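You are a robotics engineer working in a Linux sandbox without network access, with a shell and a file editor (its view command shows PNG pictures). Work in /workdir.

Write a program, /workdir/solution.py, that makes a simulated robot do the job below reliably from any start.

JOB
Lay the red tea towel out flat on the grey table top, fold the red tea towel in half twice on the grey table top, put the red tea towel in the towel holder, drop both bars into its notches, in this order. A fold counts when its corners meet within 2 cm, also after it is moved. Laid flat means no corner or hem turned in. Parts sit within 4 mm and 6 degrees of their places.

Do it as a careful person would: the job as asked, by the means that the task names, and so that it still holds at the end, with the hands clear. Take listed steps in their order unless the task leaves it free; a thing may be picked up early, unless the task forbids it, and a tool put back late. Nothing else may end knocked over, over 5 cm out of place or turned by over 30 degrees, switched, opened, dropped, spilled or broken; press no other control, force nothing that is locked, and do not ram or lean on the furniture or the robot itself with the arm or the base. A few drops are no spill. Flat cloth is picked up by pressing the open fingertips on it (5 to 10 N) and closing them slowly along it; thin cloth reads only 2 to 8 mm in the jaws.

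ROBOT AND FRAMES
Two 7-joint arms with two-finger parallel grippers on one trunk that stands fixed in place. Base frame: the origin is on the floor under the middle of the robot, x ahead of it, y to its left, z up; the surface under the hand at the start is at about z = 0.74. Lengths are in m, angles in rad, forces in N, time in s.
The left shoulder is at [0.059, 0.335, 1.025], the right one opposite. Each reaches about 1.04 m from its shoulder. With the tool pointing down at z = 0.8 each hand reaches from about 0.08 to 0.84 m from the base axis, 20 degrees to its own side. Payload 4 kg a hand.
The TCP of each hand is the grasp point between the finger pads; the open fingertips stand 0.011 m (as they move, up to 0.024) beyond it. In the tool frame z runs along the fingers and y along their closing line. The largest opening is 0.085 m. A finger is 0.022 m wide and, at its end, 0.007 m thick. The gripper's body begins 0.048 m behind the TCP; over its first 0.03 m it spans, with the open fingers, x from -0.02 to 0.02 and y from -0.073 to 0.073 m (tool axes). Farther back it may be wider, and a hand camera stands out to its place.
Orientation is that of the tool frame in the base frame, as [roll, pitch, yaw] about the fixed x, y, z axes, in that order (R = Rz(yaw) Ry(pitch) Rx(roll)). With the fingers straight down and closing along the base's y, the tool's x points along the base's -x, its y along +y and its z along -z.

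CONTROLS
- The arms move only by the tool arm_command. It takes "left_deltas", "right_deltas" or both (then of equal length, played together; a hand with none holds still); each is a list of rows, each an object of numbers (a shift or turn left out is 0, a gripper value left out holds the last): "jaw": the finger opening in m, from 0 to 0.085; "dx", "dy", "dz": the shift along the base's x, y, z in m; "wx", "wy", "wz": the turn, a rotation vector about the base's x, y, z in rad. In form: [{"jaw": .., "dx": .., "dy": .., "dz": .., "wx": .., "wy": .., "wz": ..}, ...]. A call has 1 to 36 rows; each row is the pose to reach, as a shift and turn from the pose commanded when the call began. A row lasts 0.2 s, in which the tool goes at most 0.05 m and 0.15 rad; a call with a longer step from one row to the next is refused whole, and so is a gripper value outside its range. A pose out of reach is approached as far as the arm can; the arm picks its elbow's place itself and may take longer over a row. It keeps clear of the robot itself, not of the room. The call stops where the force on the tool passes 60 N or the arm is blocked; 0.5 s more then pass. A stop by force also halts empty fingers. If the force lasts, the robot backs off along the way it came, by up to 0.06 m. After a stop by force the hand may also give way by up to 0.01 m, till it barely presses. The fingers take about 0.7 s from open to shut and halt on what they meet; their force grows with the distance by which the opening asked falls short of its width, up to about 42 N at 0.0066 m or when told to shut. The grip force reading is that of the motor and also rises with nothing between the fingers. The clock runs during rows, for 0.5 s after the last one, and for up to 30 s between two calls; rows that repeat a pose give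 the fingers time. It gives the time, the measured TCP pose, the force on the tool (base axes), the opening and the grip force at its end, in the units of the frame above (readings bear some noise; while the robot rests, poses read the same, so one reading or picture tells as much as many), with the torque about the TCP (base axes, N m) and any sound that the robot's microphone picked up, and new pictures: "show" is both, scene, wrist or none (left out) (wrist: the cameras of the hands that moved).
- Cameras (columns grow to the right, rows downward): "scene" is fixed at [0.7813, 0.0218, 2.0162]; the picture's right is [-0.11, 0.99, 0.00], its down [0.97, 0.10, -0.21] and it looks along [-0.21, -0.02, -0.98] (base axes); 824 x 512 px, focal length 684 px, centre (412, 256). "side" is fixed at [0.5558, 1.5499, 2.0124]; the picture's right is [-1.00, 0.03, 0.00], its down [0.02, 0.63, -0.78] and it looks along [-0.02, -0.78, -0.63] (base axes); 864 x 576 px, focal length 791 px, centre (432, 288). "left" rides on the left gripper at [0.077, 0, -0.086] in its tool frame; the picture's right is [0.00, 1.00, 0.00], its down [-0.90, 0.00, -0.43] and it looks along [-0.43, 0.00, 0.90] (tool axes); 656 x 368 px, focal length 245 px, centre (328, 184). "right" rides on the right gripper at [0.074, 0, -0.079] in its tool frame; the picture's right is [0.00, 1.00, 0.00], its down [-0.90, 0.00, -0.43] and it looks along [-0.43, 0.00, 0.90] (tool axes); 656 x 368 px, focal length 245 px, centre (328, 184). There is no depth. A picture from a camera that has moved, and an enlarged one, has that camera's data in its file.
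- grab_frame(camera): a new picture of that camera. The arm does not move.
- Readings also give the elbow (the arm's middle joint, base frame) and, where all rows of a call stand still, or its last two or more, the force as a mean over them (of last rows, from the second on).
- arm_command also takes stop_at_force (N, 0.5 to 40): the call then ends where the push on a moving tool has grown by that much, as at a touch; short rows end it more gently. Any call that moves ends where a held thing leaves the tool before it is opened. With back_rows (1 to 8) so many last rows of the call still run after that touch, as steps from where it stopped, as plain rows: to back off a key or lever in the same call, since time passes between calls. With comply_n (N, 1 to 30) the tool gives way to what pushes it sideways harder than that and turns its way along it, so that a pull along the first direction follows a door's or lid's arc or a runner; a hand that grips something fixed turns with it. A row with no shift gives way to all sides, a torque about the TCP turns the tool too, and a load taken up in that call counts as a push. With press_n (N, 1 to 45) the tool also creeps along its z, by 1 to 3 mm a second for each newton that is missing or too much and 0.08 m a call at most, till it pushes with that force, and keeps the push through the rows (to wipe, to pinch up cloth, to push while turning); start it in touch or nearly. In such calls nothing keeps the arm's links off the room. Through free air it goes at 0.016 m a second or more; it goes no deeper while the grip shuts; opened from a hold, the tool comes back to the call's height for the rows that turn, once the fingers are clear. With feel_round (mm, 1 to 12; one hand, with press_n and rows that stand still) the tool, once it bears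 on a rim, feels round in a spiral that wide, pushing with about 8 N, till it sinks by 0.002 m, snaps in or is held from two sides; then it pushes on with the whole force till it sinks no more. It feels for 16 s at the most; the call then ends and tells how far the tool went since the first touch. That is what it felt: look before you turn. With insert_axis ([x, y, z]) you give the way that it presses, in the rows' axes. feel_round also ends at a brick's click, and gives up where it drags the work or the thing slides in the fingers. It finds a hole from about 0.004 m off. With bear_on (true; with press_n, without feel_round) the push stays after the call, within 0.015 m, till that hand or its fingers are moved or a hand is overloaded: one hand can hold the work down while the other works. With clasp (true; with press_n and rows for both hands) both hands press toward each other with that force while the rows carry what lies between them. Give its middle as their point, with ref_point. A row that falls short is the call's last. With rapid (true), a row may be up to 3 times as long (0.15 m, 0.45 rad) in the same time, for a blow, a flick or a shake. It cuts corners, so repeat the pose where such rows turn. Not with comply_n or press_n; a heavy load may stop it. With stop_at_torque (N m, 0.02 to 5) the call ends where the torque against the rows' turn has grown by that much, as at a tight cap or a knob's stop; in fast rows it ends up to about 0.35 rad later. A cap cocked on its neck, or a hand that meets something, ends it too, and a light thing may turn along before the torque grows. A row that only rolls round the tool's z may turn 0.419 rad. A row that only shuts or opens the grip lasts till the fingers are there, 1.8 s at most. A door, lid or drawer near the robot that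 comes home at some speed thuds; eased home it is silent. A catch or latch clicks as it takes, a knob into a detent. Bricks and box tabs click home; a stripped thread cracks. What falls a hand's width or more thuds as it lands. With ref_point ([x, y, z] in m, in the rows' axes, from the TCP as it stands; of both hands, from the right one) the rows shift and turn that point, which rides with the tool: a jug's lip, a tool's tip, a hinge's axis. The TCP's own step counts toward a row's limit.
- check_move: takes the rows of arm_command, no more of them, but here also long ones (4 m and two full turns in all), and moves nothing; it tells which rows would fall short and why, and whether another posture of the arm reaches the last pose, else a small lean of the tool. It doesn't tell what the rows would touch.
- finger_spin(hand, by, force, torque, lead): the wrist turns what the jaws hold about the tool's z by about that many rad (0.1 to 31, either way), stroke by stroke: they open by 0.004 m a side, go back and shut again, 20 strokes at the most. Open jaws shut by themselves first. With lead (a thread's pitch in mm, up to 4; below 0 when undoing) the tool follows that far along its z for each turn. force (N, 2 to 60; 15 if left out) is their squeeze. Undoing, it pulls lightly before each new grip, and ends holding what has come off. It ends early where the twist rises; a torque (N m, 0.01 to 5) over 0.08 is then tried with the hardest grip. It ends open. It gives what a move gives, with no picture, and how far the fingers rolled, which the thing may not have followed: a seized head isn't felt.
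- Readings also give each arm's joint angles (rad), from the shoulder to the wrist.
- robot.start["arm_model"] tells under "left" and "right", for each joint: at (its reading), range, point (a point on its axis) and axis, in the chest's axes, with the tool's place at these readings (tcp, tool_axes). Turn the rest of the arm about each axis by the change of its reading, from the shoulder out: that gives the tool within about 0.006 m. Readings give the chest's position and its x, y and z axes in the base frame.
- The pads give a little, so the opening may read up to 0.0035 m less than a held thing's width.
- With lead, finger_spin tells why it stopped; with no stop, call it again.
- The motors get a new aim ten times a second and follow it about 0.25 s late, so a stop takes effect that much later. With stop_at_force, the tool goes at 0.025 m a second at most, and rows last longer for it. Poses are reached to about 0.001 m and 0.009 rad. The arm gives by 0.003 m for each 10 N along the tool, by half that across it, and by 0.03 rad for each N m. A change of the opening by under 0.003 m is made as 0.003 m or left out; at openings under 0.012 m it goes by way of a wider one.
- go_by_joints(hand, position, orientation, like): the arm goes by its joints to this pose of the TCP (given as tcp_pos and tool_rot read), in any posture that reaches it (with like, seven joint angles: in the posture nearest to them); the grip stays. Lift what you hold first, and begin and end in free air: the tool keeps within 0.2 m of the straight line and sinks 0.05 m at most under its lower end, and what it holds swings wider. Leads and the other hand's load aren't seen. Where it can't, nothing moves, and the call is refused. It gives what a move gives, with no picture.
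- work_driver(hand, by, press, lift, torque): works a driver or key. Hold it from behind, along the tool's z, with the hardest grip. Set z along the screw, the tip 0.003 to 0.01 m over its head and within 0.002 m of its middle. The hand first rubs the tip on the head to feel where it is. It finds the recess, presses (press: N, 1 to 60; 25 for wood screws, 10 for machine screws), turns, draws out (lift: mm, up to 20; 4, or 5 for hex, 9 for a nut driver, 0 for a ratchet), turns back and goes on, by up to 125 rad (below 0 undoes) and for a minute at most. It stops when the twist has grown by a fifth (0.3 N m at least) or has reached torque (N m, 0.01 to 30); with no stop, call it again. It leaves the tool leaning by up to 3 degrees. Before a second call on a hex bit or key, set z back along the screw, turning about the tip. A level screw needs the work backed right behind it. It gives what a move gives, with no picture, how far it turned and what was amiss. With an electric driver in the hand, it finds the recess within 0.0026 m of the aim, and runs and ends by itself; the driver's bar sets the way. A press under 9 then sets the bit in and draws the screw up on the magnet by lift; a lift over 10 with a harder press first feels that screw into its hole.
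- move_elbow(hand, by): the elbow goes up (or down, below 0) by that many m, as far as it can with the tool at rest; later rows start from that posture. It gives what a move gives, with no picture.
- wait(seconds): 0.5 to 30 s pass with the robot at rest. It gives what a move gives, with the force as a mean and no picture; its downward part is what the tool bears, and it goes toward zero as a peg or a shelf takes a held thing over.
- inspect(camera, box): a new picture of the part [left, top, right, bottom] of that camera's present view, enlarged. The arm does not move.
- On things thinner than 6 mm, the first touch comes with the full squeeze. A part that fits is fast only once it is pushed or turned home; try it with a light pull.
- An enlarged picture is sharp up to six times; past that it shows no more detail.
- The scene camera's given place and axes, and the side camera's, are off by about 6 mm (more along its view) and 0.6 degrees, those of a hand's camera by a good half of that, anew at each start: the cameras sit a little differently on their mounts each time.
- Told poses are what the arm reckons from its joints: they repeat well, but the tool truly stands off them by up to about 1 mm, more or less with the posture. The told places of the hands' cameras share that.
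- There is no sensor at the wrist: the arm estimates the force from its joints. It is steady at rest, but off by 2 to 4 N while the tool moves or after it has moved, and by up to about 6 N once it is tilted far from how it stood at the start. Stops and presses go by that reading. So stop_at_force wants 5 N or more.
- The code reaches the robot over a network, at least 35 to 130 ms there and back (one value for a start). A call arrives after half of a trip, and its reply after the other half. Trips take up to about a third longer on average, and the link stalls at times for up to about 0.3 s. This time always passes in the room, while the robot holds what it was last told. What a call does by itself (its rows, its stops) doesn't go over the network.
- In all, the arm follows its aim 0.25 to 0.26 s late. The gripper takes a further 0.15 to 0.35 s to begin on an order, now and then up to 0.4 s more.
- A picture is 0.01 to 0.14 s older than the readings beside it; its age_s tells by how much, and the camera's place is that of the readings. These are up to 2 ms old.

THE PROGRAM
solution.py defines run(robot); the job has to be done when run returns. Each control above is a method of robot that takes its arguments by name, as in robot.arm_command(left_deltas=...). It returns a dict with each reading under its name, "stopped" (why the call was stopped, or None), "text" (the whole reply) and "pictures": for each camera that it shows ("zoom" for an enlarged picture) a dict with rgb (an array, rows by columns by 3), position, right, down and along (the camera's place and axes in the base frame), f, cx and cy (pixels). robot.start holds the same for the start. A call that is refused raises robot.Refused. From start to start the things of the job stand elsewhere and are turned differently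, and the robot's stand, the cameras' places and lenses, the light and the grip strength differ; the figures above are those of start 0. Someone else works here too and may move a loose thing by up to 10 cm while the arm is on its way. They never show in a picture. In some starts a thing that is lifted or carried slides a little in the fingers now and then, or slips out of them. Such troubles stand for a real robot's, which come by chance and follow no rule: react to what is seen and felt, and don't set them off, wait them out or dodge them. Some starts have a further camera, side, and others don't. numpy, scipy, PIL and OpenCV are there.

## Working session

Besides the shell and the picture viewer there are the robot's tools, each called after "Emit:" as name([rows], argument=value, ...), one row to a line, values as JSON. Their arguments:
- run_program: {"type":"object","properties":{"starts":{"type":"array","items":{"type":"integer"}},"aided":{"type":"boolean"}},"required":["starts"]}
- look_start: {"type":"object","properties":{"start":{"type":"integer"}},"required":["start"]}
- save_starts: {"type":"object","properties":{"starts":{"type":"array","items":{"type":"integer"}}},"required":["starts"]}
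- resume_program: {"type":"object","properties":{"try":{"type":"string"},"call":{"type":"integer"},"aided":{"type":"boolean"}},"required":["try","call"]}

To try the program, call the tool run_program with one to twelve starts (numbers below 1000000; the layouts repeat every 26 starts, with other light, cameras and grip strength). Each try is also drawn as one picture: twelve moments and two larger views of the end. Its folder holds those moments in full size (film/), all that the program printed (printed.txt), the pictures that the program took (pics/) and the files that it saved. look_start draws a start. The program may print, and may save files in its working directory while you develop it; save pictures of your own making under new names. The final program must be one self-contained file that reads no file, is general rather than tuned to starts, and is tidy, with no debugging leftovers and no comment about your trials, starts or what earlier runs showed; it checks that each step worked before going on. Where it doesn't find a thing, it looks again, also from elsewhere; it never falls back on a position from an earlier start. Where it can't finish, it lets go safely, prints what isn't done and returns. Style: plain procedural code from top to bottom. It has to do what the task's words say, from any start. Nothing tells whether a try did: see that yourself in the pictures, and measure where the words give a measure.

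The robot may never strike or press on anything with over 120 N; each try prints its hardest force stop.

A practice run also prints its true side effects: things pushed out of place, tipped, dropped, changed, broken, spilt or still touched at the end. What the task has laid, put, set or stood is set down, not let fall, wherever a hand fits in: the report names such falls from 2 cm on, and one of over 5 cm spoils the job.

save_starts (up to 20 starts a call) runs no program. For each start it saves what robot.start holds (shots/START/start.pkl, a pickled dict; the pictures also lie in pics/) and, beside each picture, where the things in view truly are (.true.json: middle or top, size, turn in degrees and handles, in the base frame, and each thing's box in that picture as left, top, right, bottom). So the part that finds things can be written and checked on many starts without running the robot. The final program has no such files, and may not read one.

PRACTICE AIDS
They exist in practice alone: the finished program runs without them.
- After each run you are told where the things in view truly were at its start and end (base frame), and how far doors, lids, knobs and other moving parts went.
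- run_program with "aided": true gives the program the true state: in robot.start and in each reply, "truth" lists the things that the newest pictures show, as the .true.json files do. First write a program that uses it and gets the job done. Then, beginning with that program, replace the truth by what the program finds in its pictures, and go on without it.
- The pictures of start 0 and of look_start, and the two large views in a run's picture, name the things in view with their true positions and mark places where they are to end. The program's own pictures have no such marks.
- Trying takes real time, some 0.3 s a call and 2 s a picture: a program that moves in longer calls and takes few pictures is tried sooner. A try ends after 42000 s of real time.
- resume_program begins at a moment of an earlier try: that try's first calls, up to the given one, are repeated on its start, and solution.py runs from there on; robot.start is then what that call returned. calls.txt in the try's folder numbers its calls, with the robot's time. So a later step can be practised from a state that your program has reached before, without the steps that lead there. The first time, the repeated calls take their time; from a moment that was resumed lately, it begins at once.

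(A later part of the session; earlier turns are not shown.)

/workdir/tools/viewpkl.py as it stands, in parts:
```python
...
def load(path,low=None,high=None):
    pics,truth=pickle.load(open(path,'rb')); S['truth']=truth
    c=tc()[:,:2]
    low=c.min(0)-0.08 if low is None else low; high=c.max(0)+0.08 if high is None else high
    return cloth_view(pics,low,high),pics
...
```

```bash
cd /workdir; python3 -c "
import pickle; d=pickle.load(open('shots/0/start.pkl','rb')); m=d['arm_model']['right']; print([j['range'] for j in (m['joints'] if 'joints' in m else m) if isinstance(j,dict)] or m.keys())"
```

```text
dict_keys(['at', 'range', 'point', 'axis', 'slides', 'tcp', 'tool_axes'])
```

Emit:
run_program(starts=[0,3,4,9,13,18], aided=true)

```text
start 0: the program ran to its end; ended at 419 s after 140 calls; force stops 0; side effects: none; picture: runs/024_start0/film.png
truly, at the start (base frame, m): red tea towel middle [0.424, 0.136, 0.764], its own corners [[0.403, 0.217, 0.745], [0.323, 0.13, 0.741], [0.355, 0.019, 0.758], [0.584, 0.217, 0.746]], 20% lying open; grey table top top [0.578, 0.026, 0.74], turned -90.0 degrees; towel holder top [0.518, -0.274, 0.748], turned -90.0 degrees; dark wooden bar middle [0.284, -0.263, 0.751], turned -5.0 degrees; dark wooden bar middle [0.341, -0.274, 0.751], turned -180.0 degrees; towel holder middle [0.518, -0.274, 0.77], turned -90.0 degrees
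truly, at the end (base frame, m): red tea towel middle [0.551, 0.21, 0.741], its own corners [[0.381, -0.037, 0.741], [0.733, -0.024, 0.745], [0.728, 0.456, 0.745], [0.384, 0.453, 0.741]], 99% lying open; grey table top top [0.578, 0.026, 0.74], turned -90.0 degrees; towel holder top [0.518, -0.274, 0.748], turned -90.0 degrees; dark wooden bar middle [0.284, -0.263, 0.751], turned -5.0 degrees; dark wooden bar middle [0.341, -0.274, 0.751], turned -180.0 degrees; leaflet middle [0.746, 0.774, 0.873], turned -90.0 degrees; towel holder middle [0.518, -0.274, 0.77], turned -90.0 degrees; ribbed cover nut middle [0.468, 0.774, 0.852], turned -90.0 degrees; tap handle middle [0.428, 0.774, 0.892], turned -90.0 degrees

start 3: the program ran to its end; ended at 349 s after 127 calls; force stops 0; side effects: none; picture: runs/024_start3/film.png
truly, at the start (base frame, m): red tea towel middle [0.623, -0.325, 0.766], its own corners [[0.62, -0.239, 0.751], [0.535, -0.325, 0.745], [0.6, -0.336, 0.793], [0.773, -0.271, 0.741]], 16% lying open; grey table top top [0.678, -0.424, 0.74], turned -90.0 degrees; towel holder top [0.618, -0.724, 0.748], turned -90.0 degrees; dark wooden bar middle [0.367, -0.697, 0.751], turned 178.0 degrees; dark wooden bar middle [0.454, -0.747, 0.751], turned -176.0 degrees; towel holder middle [0.618, -0.724, 0.77], turned -90.0 degrees; scrap dish middle [0.443, 0.184, 0.751], turned -90.0 degrees
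truly, at the end (base frame, m): red tea towel middle [0.617, -0.705, 0.752], its own corners [[0.696, -0.58, 0.753], [0.691, -0.607, 0.763], [0.7, -0.582, 0.749], [0.695, -0.581, 0.75]], 25% lying open; grey table top top [0.678, -0.424, 0.74], turned -90.0 degrees; towel holder top [0.618, -0.723, 0.748], turned -90.0 degrees; dark wooden bar middle [0.617, -0.653, 0.793], turned 90.0 degrees; dark wooden bar middle [0.618, -0.793, 0.793], turned -90.0 degrees; tap handle middle [0.528, 0.324, 0.892], turned -90.0 degrees; ribbed cover nut middle [0.568, 0.324, 0.852], turned -90.0 degrees; scrap dish middle [0.443, 0.184, 0.751], turned -90.0 degrees; towel holder middle [0.618, -0.723, 0.77], turned -90.0 degrees; scaled cartridge middle [0.516, 0.469, 0.774], turned -90.0 degrees

start 4: the program ran to its end; ended at 220 s after 70 calls; force stops 0; side effects: none; picture: runs/024_start4/film.png
truly, at the start (base frame, m): red tea towel middle [0.515, -0.192, 0.768], its own corners [[0.454, -0.115, 0.741], [0.408, -0.239, 0.741], [0.56, -0.327, 0.751], [0.623, -0.097, 0.741]], 20% lying open; grey table top top [0.578, -0.374, 0.74], turned -90.0 degrees; towel holder top [0.518, -0.674, 0.748], turned -90.0 degrees; dark wooden bar middle [0.274, -0.641, 0.751], turned -178.0 degrees; dark wooden bar middle [0.334, -0.633, 0.751], turned 176.0 degrees; towel holder middle [0.518, -0.674, 0.77], turned -90.0 degrees; scrap dish middle [0.343, 0.234, 0.751], turned -90.0 degrees; tap handle middle [0.429, 0.374, 0.892], turned -90.0 degrees
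truly, at the end (base frame, m): red tea towel middle [0.429, -0.105, 0.744], its own corners [[0.428, 0.044, 0.741], [0.313, -0.007, 0.744], [0.32, 0.005, 0.741], [0.424, 0.043, 0.742]], 30% lying open; grey table top top [0.578, -0.374, 0.74], turned -90.0 degrees; towel holder top [0.518, -0.674, 0.748], turned -90.0 degrees; dark wooden bar middle [0.274, -0.641, 0.751], turned -178.0 degrees; dark wooden bar middle [0.334, -0.633, 0.751], turned 176.0 degrees; scrap dish middle [0.343, 0.234, 0.751], turned -90.0 degrees; leaflet middle [0.747, 0.374, 0.873], turned -90.0 degrees

start 9: the program ran to its end; ended at 265 s after 87 calls; force stops 0; side effects: red towel is still touched; picture: runs/024_start9/film.png
truly, at the start (base frame, m): red tea towel middle [0.598, -0.181, 0.764], its own corners [[0.535, -0.102, 0.742], [0.479, -0.191, 0.741], [0.603, -0.205, 0.793], [0.741, -0.143, 0.741]], 18% lying open; grey table top top [0.728, -0.324, 0.74], turned -90.0 degrees; towel holder top [0.668, -0.624, 0.748], turned -90.0 degrees; dark wooden bar middle [0.426, -0.622, 0.751], turned -179.0 degrees; dark wooden bar middle [0.494, -0.623, 0.751], turned -176.0 degrees; towel holder middle [0.668, -0.624, 0.77], turned -90.0 degrees
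truly, at the end (base frame, m): red tea towel middle [0.503, -0.141, 0.772], its own corners [[0.422, 0.031, 0.754], [0.417, 0.026, 0.741], [0.425, -0.316, 0.745], [0.426, -0.3, 0.743]], 35% lying open; grey table top top [0.728, -0.324, 0.74], turned -90.0 degrees; towel holder top [0.668, -0.624, 0.748], turned -90.0 degrees; dark wooden bar middle [0.426, -0.622, 0.751], turned -179.0 degrees; dark wooden bar middle [0.494, -0.623, 0.751], turned -176.0 degrees; scrap dish middle [0.493, 0.284, 0.751], turned -90.0 degrees

start 13: the program ran to its end; ended at 214 s after 69 calls; force stops 0; side effects: none; picture: runs/024_start13/film.png
truly, at the start (base frame, m): red tea towel middle [0.476, 0.128, 0.765], its own corners [[0.43, 0.209, 0.746], [0.386, 0.098, 0.741], [0.46, 0.003, 0.782], [0.596, 0.232, 0.741]], 19% lying open; grey table top top [0.628, -0.024, 0.74], turned -90.0 degrees; towel holder top [0.568, -0.324, 0.748], turned -90.0 degrees; dark wooden bar middle [0.334, -0.237, 0.751], turned 6.0 degrees; dark wooden bar middle [0.403, -0.319, 0.751], turned -180.0 degrees; towel holder middle [0.568, -0.324, 0.77], turned -90.0 degrees
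truly, at the end (base frame, m): red tea towel middle [0.493, 0.192, 0.744], its own corners [[0.371, 0.283, 0.746], [0.349, 0.19, 0.75], [0.343, 0.185, 0.741], [0.379, 0.288, 0.741]], 30% lying open; grey table top top [0.628, -0.024, 0.74], turned -90.0 degrees; towel holder top [0.568, -0.324, 0.748], turned -90.0 degrees; dark wooden bar middle [0.334, -0.237, 0.751], turned 6.0 degrees; dark wooden bar middle [0.403, -0.319, 0.751], turned -180.0 degrees; scrap dish middle [0.393, 0.584, 0.751], turned -90.0 degrees; tap handle middle [0.478, 0.724, 0.892], turned -90.0 degrees; ribbed cover nut middle [0.518, 0.724, 0.852], turned -90.0 degrees; towel holder middle [0.568, -0.324, 0.77], turned -90.0 degrees

start 18: the program ran to its end; ended at 316 s after 118 calls; force stops 0; side effects: none; picture: runs/024_start18/film.png
truly, at the start (base frame, m): red tea towel middle [0.668, 0.224, 0.764], its own corners [[0.637, 0.311, 0.741], [0.563, 0.198, 0.741], [0.614, 0.089, 0.749], [0.753, 0.318, 0.746]], 20% lying open; grey table top top [0.778, 0.026, 0.74], turned -90.0 degrees; towel holder top [0.718, -0.274, 0.748], turned -90.0 degrees; dark wooden bar middle [0.472, -0.304, 0.751], turned 178.0 degrees; dark wooden bar middle [0.541, -0.281, 0.751], turned -172.0 degrees
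truly, at the end (base frame, m): red tea towel middle [0.712, -0.266, 0.752], its own corners [[0.627, -0.144, 0.754], [0.625, -0.148, 0.753], [0.625, -0.162, 0.759], [0.629, -0.153, 0.755]], 25% lying open; grey table top top [0.778, 0.026, 0.74], turned -90.0 degrees; towel holder top [0.718, -0.274, 0.748], turned -90.0 degrees; dark wooden bar middle [0.719, -0.344, 0.793], turned 90.0 degrees; dark wooden bar middle [0.717, -0.204, 0.793], turned -90.0 degrees; scrap dish middle [0.543, 0.634, 0.751], turned -90.0 degrees; towel holder middle [0.718, -0.274, 0.77], turned -90.0 degrees
```

```bash
cd /workdir; for s in 0 3 4 9 13 18; do echo == $s; grep -E "^(zone|spread|mount|again|FLAT|FOLD|IN|BARS|TROUBLE|box|gaps|seated |diagonal|hem span)" runs/024_start$s/log.txt | cut -c1-150 | awk '!/^gaps/ || f {print} /^FLAT/{f=1}' | head -42; done
```

```text
== 0
zone {'near': 0.235, 'front': 0.37, 'far': 0.925, 'left': 0.529, 'right': -0.098, 'middle': 0.216} [0.514, -0.264, 0.0, 0.0] [-0.136, -0.125]
spread 0.2039
diagonal span 0.5906
hem span 0.4352
spread 0.9562
mount [-0.001, -0.0004, -0.0009, 0.0001, -0.0029, -0.0] 0.034
mount [0.0003, 0.0007, -0.0148, -0.003, 0.001, 0.0085] 0.0242
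spread 0.9608
box [0.562, 0.231] 85.6 0.4788 0.339 0.0256 0.0155 [0.001, 0.008, 0.025, 0.017] [0.497, 0.364] free 1.0
box [0.562, 0.23] 85.6 0.4771 0.3378 0.0258 0.0161 [0.0, 0.005, 0.025, 0.018] [0.496, 0.364] free 1.0
diagonal span 0.5919
hem span 0.4341
spread 0.9098
diagonal span 0.5917
hem span 0.4246
spread 0.9744
box [0.56, 0.194] 96.2 0.4786 0.3518 0.0182 0.0127 [0.02, 0.014, 0.002, 0.009] [0.498, 0.365] free 1.0
box [0.56, 0.194] 96.1 0.4772 0.3517 0.0183 0.0134 [0.02, 0.015, 0.002, 0.009] [0.497, 0.367] free 1.0
spread 0.9056
diagonal span 0.5841
hem span 0.439
spread 0.8813
TROUBLE the towel does not lie flat
== 3
zone {'near': 0.33, 'front': 0.37, 'far': 1.02, 'left': 0.078, 'right': -0.556, 'middle': -0.239} [0.622, -0.724, 0.0, 0.0] [-0.556, -0.608]
spread 0.1755
diagonal span 0.4491
diagonal span 0.5912
hem span 0.452
spread 0.8968
mount [0.0016, 0.0008, 0.0066, -0.0026, -0.0026, 0.002] 0.0276
mount [0.0005, -0.001, 0.0011, 0.0032, 0.0014, -0.0034] 0.0252
spread 0.8941
spread 1.0242
box [0.546, -0.239] 90.4 0.4919 0.3589 0.0092 0.0041 [0.003, 0.013, 0.01, 0.006] [0.499, 0.365] free 1.0
box [0.547, -0.24] 90.3 0.4902 0.3599 0.0082 0.0049 [0.001, 0.011, 0.011, 0.006] [0.498, 0.367] free 1.0
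FLAT
FOLD1
box [0.454, -0.238] 89.7 0.4923 0.1809 0.0083 0.006 [0.0, 0.008, 0.0, 0.005] [0.499, 0.192] free 1.0
gaps [0.016, 0.008, 0.49, 0.482, 0.493, 0.479]
box [0.454, -0.238] 89.7 0.4907 0.1786 0.0078 0.0076 [0.0, 0.008, 0.001, 0.004] [0.498, 0.192] free 1.0
FOLD2
gaps [0.018, 0.012, 0.005, 0.018, 0.012, 0.018]
box [0.552, -0.095] -45.3 0.2496 0.1805 0.0048 0.0045 [0.004, 0.007, 0.005, 0.006] [0.255, 0.187] free 1.0
gaps [0.026, 0.013, 0.007, 0.02, 0.013, 0.025]
gaps [0.027, 0.014, 0.007, 0.02, 0.014, 0.025]
gaps [0.029, 0.005, 0.003, 0.03, 0.006, 0.029]
IN
gaps [0.029, 0.005, 0.003, 0.029, 0.006, 0.029]
box [0.616, -0.704] -88.8 0.2474 0.1764 0.0038 0.004 [0.001, 0.004, 0.005, 0.005] [0.255, 0.18] free 1.0
seated [] taken []
seated [-1] taken [-1]
seated [-1, 1] taken [-1, 1]
BARS
gaps [0.029, 0.005, 0.003, 0.03, 0.006, 0.029] [([0.618, -0.723, 0.77], -90.0, 0)] [([0.617, -0.653, 0.793], 90.0, 0), ([0.618, -0.793, 0.793], -90.0,
== 4
zone {'near': 0.231, 'front': 0.37, 'far': 0.921, 'left': 0.127, 'right': -0.493, 'middle': -0.183} [0.51, -0.676, 0.0, 0.0] [-0.5, -0.493]
spread 0.2118
diagonal span 0.5922
hem span 0.4514
spread 1.0161
mount [0.0012, -0.001, 0.0061, 0.0033, 0.0005, -0.0005] 0.0197
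mount [-0.001, -0.0046, -0.0056, -0.0055, -0.0033, 0.0066] 0.0207
spread 1.0003
box [0.558, -0.206] 95.8 0.4885 0.3538 0.0134 0.0121 [0.016, 0.009, 0.001, 0.007] [0.504, 0.365] free 1.0
box [0.558, -0.206] 95.8 0.4862 0.3527 0.0128 0.0113 [0.016, 0.009, 0.001, 0.006] [0.501, 0.364] free 1.0
spread 1.0307
box [0.548, -0.18] 89.4 0.4954 0.3578 0.0061 0.005 [0.006, 0.007, 0.004, 0.005] [0.502, 0.365] free 1.0
box [0.549, -0.18] 89.4 0.4926 0.3584 0.0061 0.005 [0.005, 0.007, 0.002, 0.005] [0.499, 0.366] free 1.0
FLAT
FOLD1
box [0.457, -0.182] 89.2 0.4964 0.179 0.0082 0.0076 [0.0, 0.006, 0.005, 0.008] [0.504, 0.193] free 1.0
gaps [0.01, 0.005, 0.492, 0.495, 0.496, 0.491]
box [0.457, -0.182] 89.2 0.4935 0.1784 0.008 0.0069 [0.0, 0.007, 0.003, 0.008] [0.5, 0.191] free 1.0
FOLD2
gaps [0.125, 0.112, 0.004, 0.014, 0.115, 0.122]
box [0.43, -0.106] -29.6 0.2822 0.1825 0.0355 0.0374 [0.007, 0.044, 0.026, 0.013] [0.309, 0.228] free 1.0
TROUBLE stopped in row 4 (right hand): the held thing left the tool; the commanded pose is now the measured one
gaps [0.126, 0.111, 0.004, 0.014, 0.115, 0.122] [] [([0.274, -0.641, 0.751], -178.0, 0), ([0.334, -0.633, 0.751], 176.0, 0)]
== 9
zone {'near': 0.378, 'front': 0.413, 'far': 1.068, 'left': 0.178, 'right': -0.462, 'middle': -0.142} [0.67, -0.628, 0.0, 0.0] [-0.488, -0.484]
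spread 0.1815
diagonal span 0.5216
hem span 0.4151
spread 0.8943
mount [-0.0027, 0.0013, -0.0012, -0.001, 0.0, 0.0043] 0.0312
mount [-0.0008, -0.0003, 0.0066, -0.0037, 0.0043, -0.0042] 0.0276
spread 0.8876
diagonal span 0.5914
hem span 0.4139
spread 0.8852
spread 1.0243
box [0.592, -0.141] 90.4 0.495 0.3563 0.0069 0.0042 [0.001, 0.009, 0.01, 0.003] [0.503, 0.362] free 1.0
box [0.593, -0.141] 90.4 0.493 0.3557 0.0063 0.0053 [0.001, 0.008, 0.009, 0.002] [0.502, 0.363] free 1.0
FLAT
FOLD1
box [0.5, -0.139] 90.0 0.503 0.1793 0.0119 0.0052 [0.0, 0.005, 0.008, 0.014] [0.511, 0.189] free 1.0
gaps [0.016, 0.016, 0.486, 0.495, 0.502, 0.479]
box [0.5, -0.139] 90.0 0.5 0.1771 0.0113 0.0063 [0.0, 0.005, 0.007, 0.013] [0.51, 0.189] free 1.0
TROUBLE the hands would meet
gaps [0.015, 0.016, 0.331, 0.342, 0.347, 0.326] [] [([0.426, -0.622, 0.751], -179.0, 0), ([0.494, -0.623, 0.751], -176.0, 0)]
== 13
zone {'near': 0.28, 'front': 0.37, 'far': 0.97, 'left': 0.474, 'right': -0.101, 'middle': 0.187} [0.566, -0.324, 0.0, 0.0] [-0.18, -0.101]
spread 0.1925
diagonal span 0.5807
hem span 0.4245
spread 0.8819
mount [0.0004, 0.001, 0.0001, 0.0021, 0.0027, 0.0016] 0.0243
mount [-0.0003, -0.0011, -0.0003, -0.0063, -0.0004, -0.0004] 0.0323
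spread 0.8781
spread 1.0278
box [0.554, 0.186] 90.0 0.493 0.3583 0.0065 0.0039 [0.002, 0.004, 0.001, 0.006] [0.499, 0.365] free 1.0
box [0.554, 0.186] 89.8 0.4901 0.3582 0.007 0.0045 [0.001, 0.004, 0.001, 0.003] [0.497, 0.366] free 1.0
FLAT
FOLD1
box [0.455, 0.185] 90.3 0.4977 0.1807 0.0078 0.0054 [0.005, 0.005, 0.001, 0.008] [0.502, 0.191] free 1.0
gaps [0.009, 0.004, 0.495, 0.489, 0.497, 0.487]
box [0.455, 0.184] 90.2 0.4938 0.179 0.0074 0.0064 [0.006, 0.005, 0.001, 0.006] [0.499, 0.191] free 1.0
FOLD2
gaps [0.095, 0.109, 0.011, 0.011, 0.101, 0.103]
box [0.491, 0.19] -54.1 0.2757 0.1817 0.0346 0.0297 [0.04, 0.01, 0.008, 0.017] [0.299, 0.217] free 1.0
TROUBLE stopped in row 4 (right hand): the held thing left the tool; the commanded pose is now the measured one
gaps [0.096, 0.109, 0.011, 0.012, 0.102, 0.103] [([0.568, -0.324, 0.77], -90.0, 0)] [([0.334, -0.237, 0.751], 6.0, 0), ([0.403, -0.319, 0.751], -180.0
== 18
zone {'near': 0.428, 'front': 0.463, 'far': 1.118, 'left': 0.53, 'right': -0.106, 'middle': 0.212} [0.718, -0.272, 0.0, 0.0] [-0.164, -0.141]
spread 0.2088
diagonal span 0.5914
hem span 0.4344
spread 1.0057
mount [0.0015, -0.0026, 0.0034, -0.0015, 0.0027, -0.0037] 0.0195
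mount [0.0002, -0.0003, -0.004, -0.0027, -0.0033, -0.0029] 0.0285
spread 0.9942
box [0.654, 0.202] 92.7 0.4878 0.3507 0.0321 0.0111 [0.039, 0.012, 0.005, 0.004] [0.501, 0.365] free 1.0
box [0.654, 0.202] 92.7 0.4848 0.3489 0.0315 0.0115 [0.038, 0.012, 0.005, 0.003] [0.498, 0.365] free 1.0
spread 1.0284
box [0.654, 0.206] 94.1 0.4959 0.3567 0.0066 0.0065 [0.001, 0.009, 0.006, 0.006] [0.503, 0.366] free 1.0
box [0.655, 0.206] 94.2 0.495 0.3573 0.0078 0.006 [0.002, 0.009, 0.005, 0.004] [0.503, 0.367] free 1.0
FLAT
FOLD1
box [0.548, 0.212] 90.7 0.5009 0.1806 0.0064 0.0062 [0.001, 0.007, 0.003, 0.008] [0.506, 0.19] free 1.0
gaps [0.012, 0.008, 0.497, 0.485, 0.497, 0.485]
box [0.548, 0.213] 90.7 0.4979 0.1779 0.006 0.0058 [0.001, 0.006, 0.003, 0.007] [0.502, 0.188] free 1.0
FOLD2
gaps [0.011, 0.009, 0.008, 0.013, 0.011, 0.016]
box [0.636, 0.164] -43.4 0.2502 0.1806 0.0058 0.0028 [0.006, 0.001, 0.003, 0.008] [0.255, 0.185] free 1.0
gaps [0.01, 0.011, 0.007, 0.01, 0.011, 0.015]
gaps [0.011, 0.011, 0.007, 0.007, 0.015, 0.011]
gaps [0.005, 0.011, 0.009, 0.015, 0.019, 0.007]
IN
gaps [0.005, 0.011, 0.009, 0.015, 0.019, 0.007]
box [0.715, -0.269] -88.8 0.2462 0.1748 0.0053 0.0034 [0.003, 0.002, 0.003, 0.008] [0.251, 0.181] free 1.0
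seated [] taken []
seated [] taken []
again: the fingers met something beside the bar
seated [-1] taken [-1]
seated [-1, 1] taken [-1, 1]
BARS
gaps [0.005, 0.011, 0.009, 0.015, 0.019, 0.007] [([0.718, -0.274, 0.77], -90.0, 0)] [([0.719, -0.344, 0.793], 90.0, 0), ([0.717, -0.204, 0.793], -90.0
```

```bash
cd /workdir; ls; wc -l *.py
```

```text
bars.py
cloth.py
core.py
dev.py
find.py
fold.py
main.py
pics
runs
shots
solution.py
start0
tools
  168 bars.py
  388 cloth.py
  432 core.py
   63 dev.py
  113 find.py
  123 fold.py
   47 main.py
   16 solution.py
 1350 total
```

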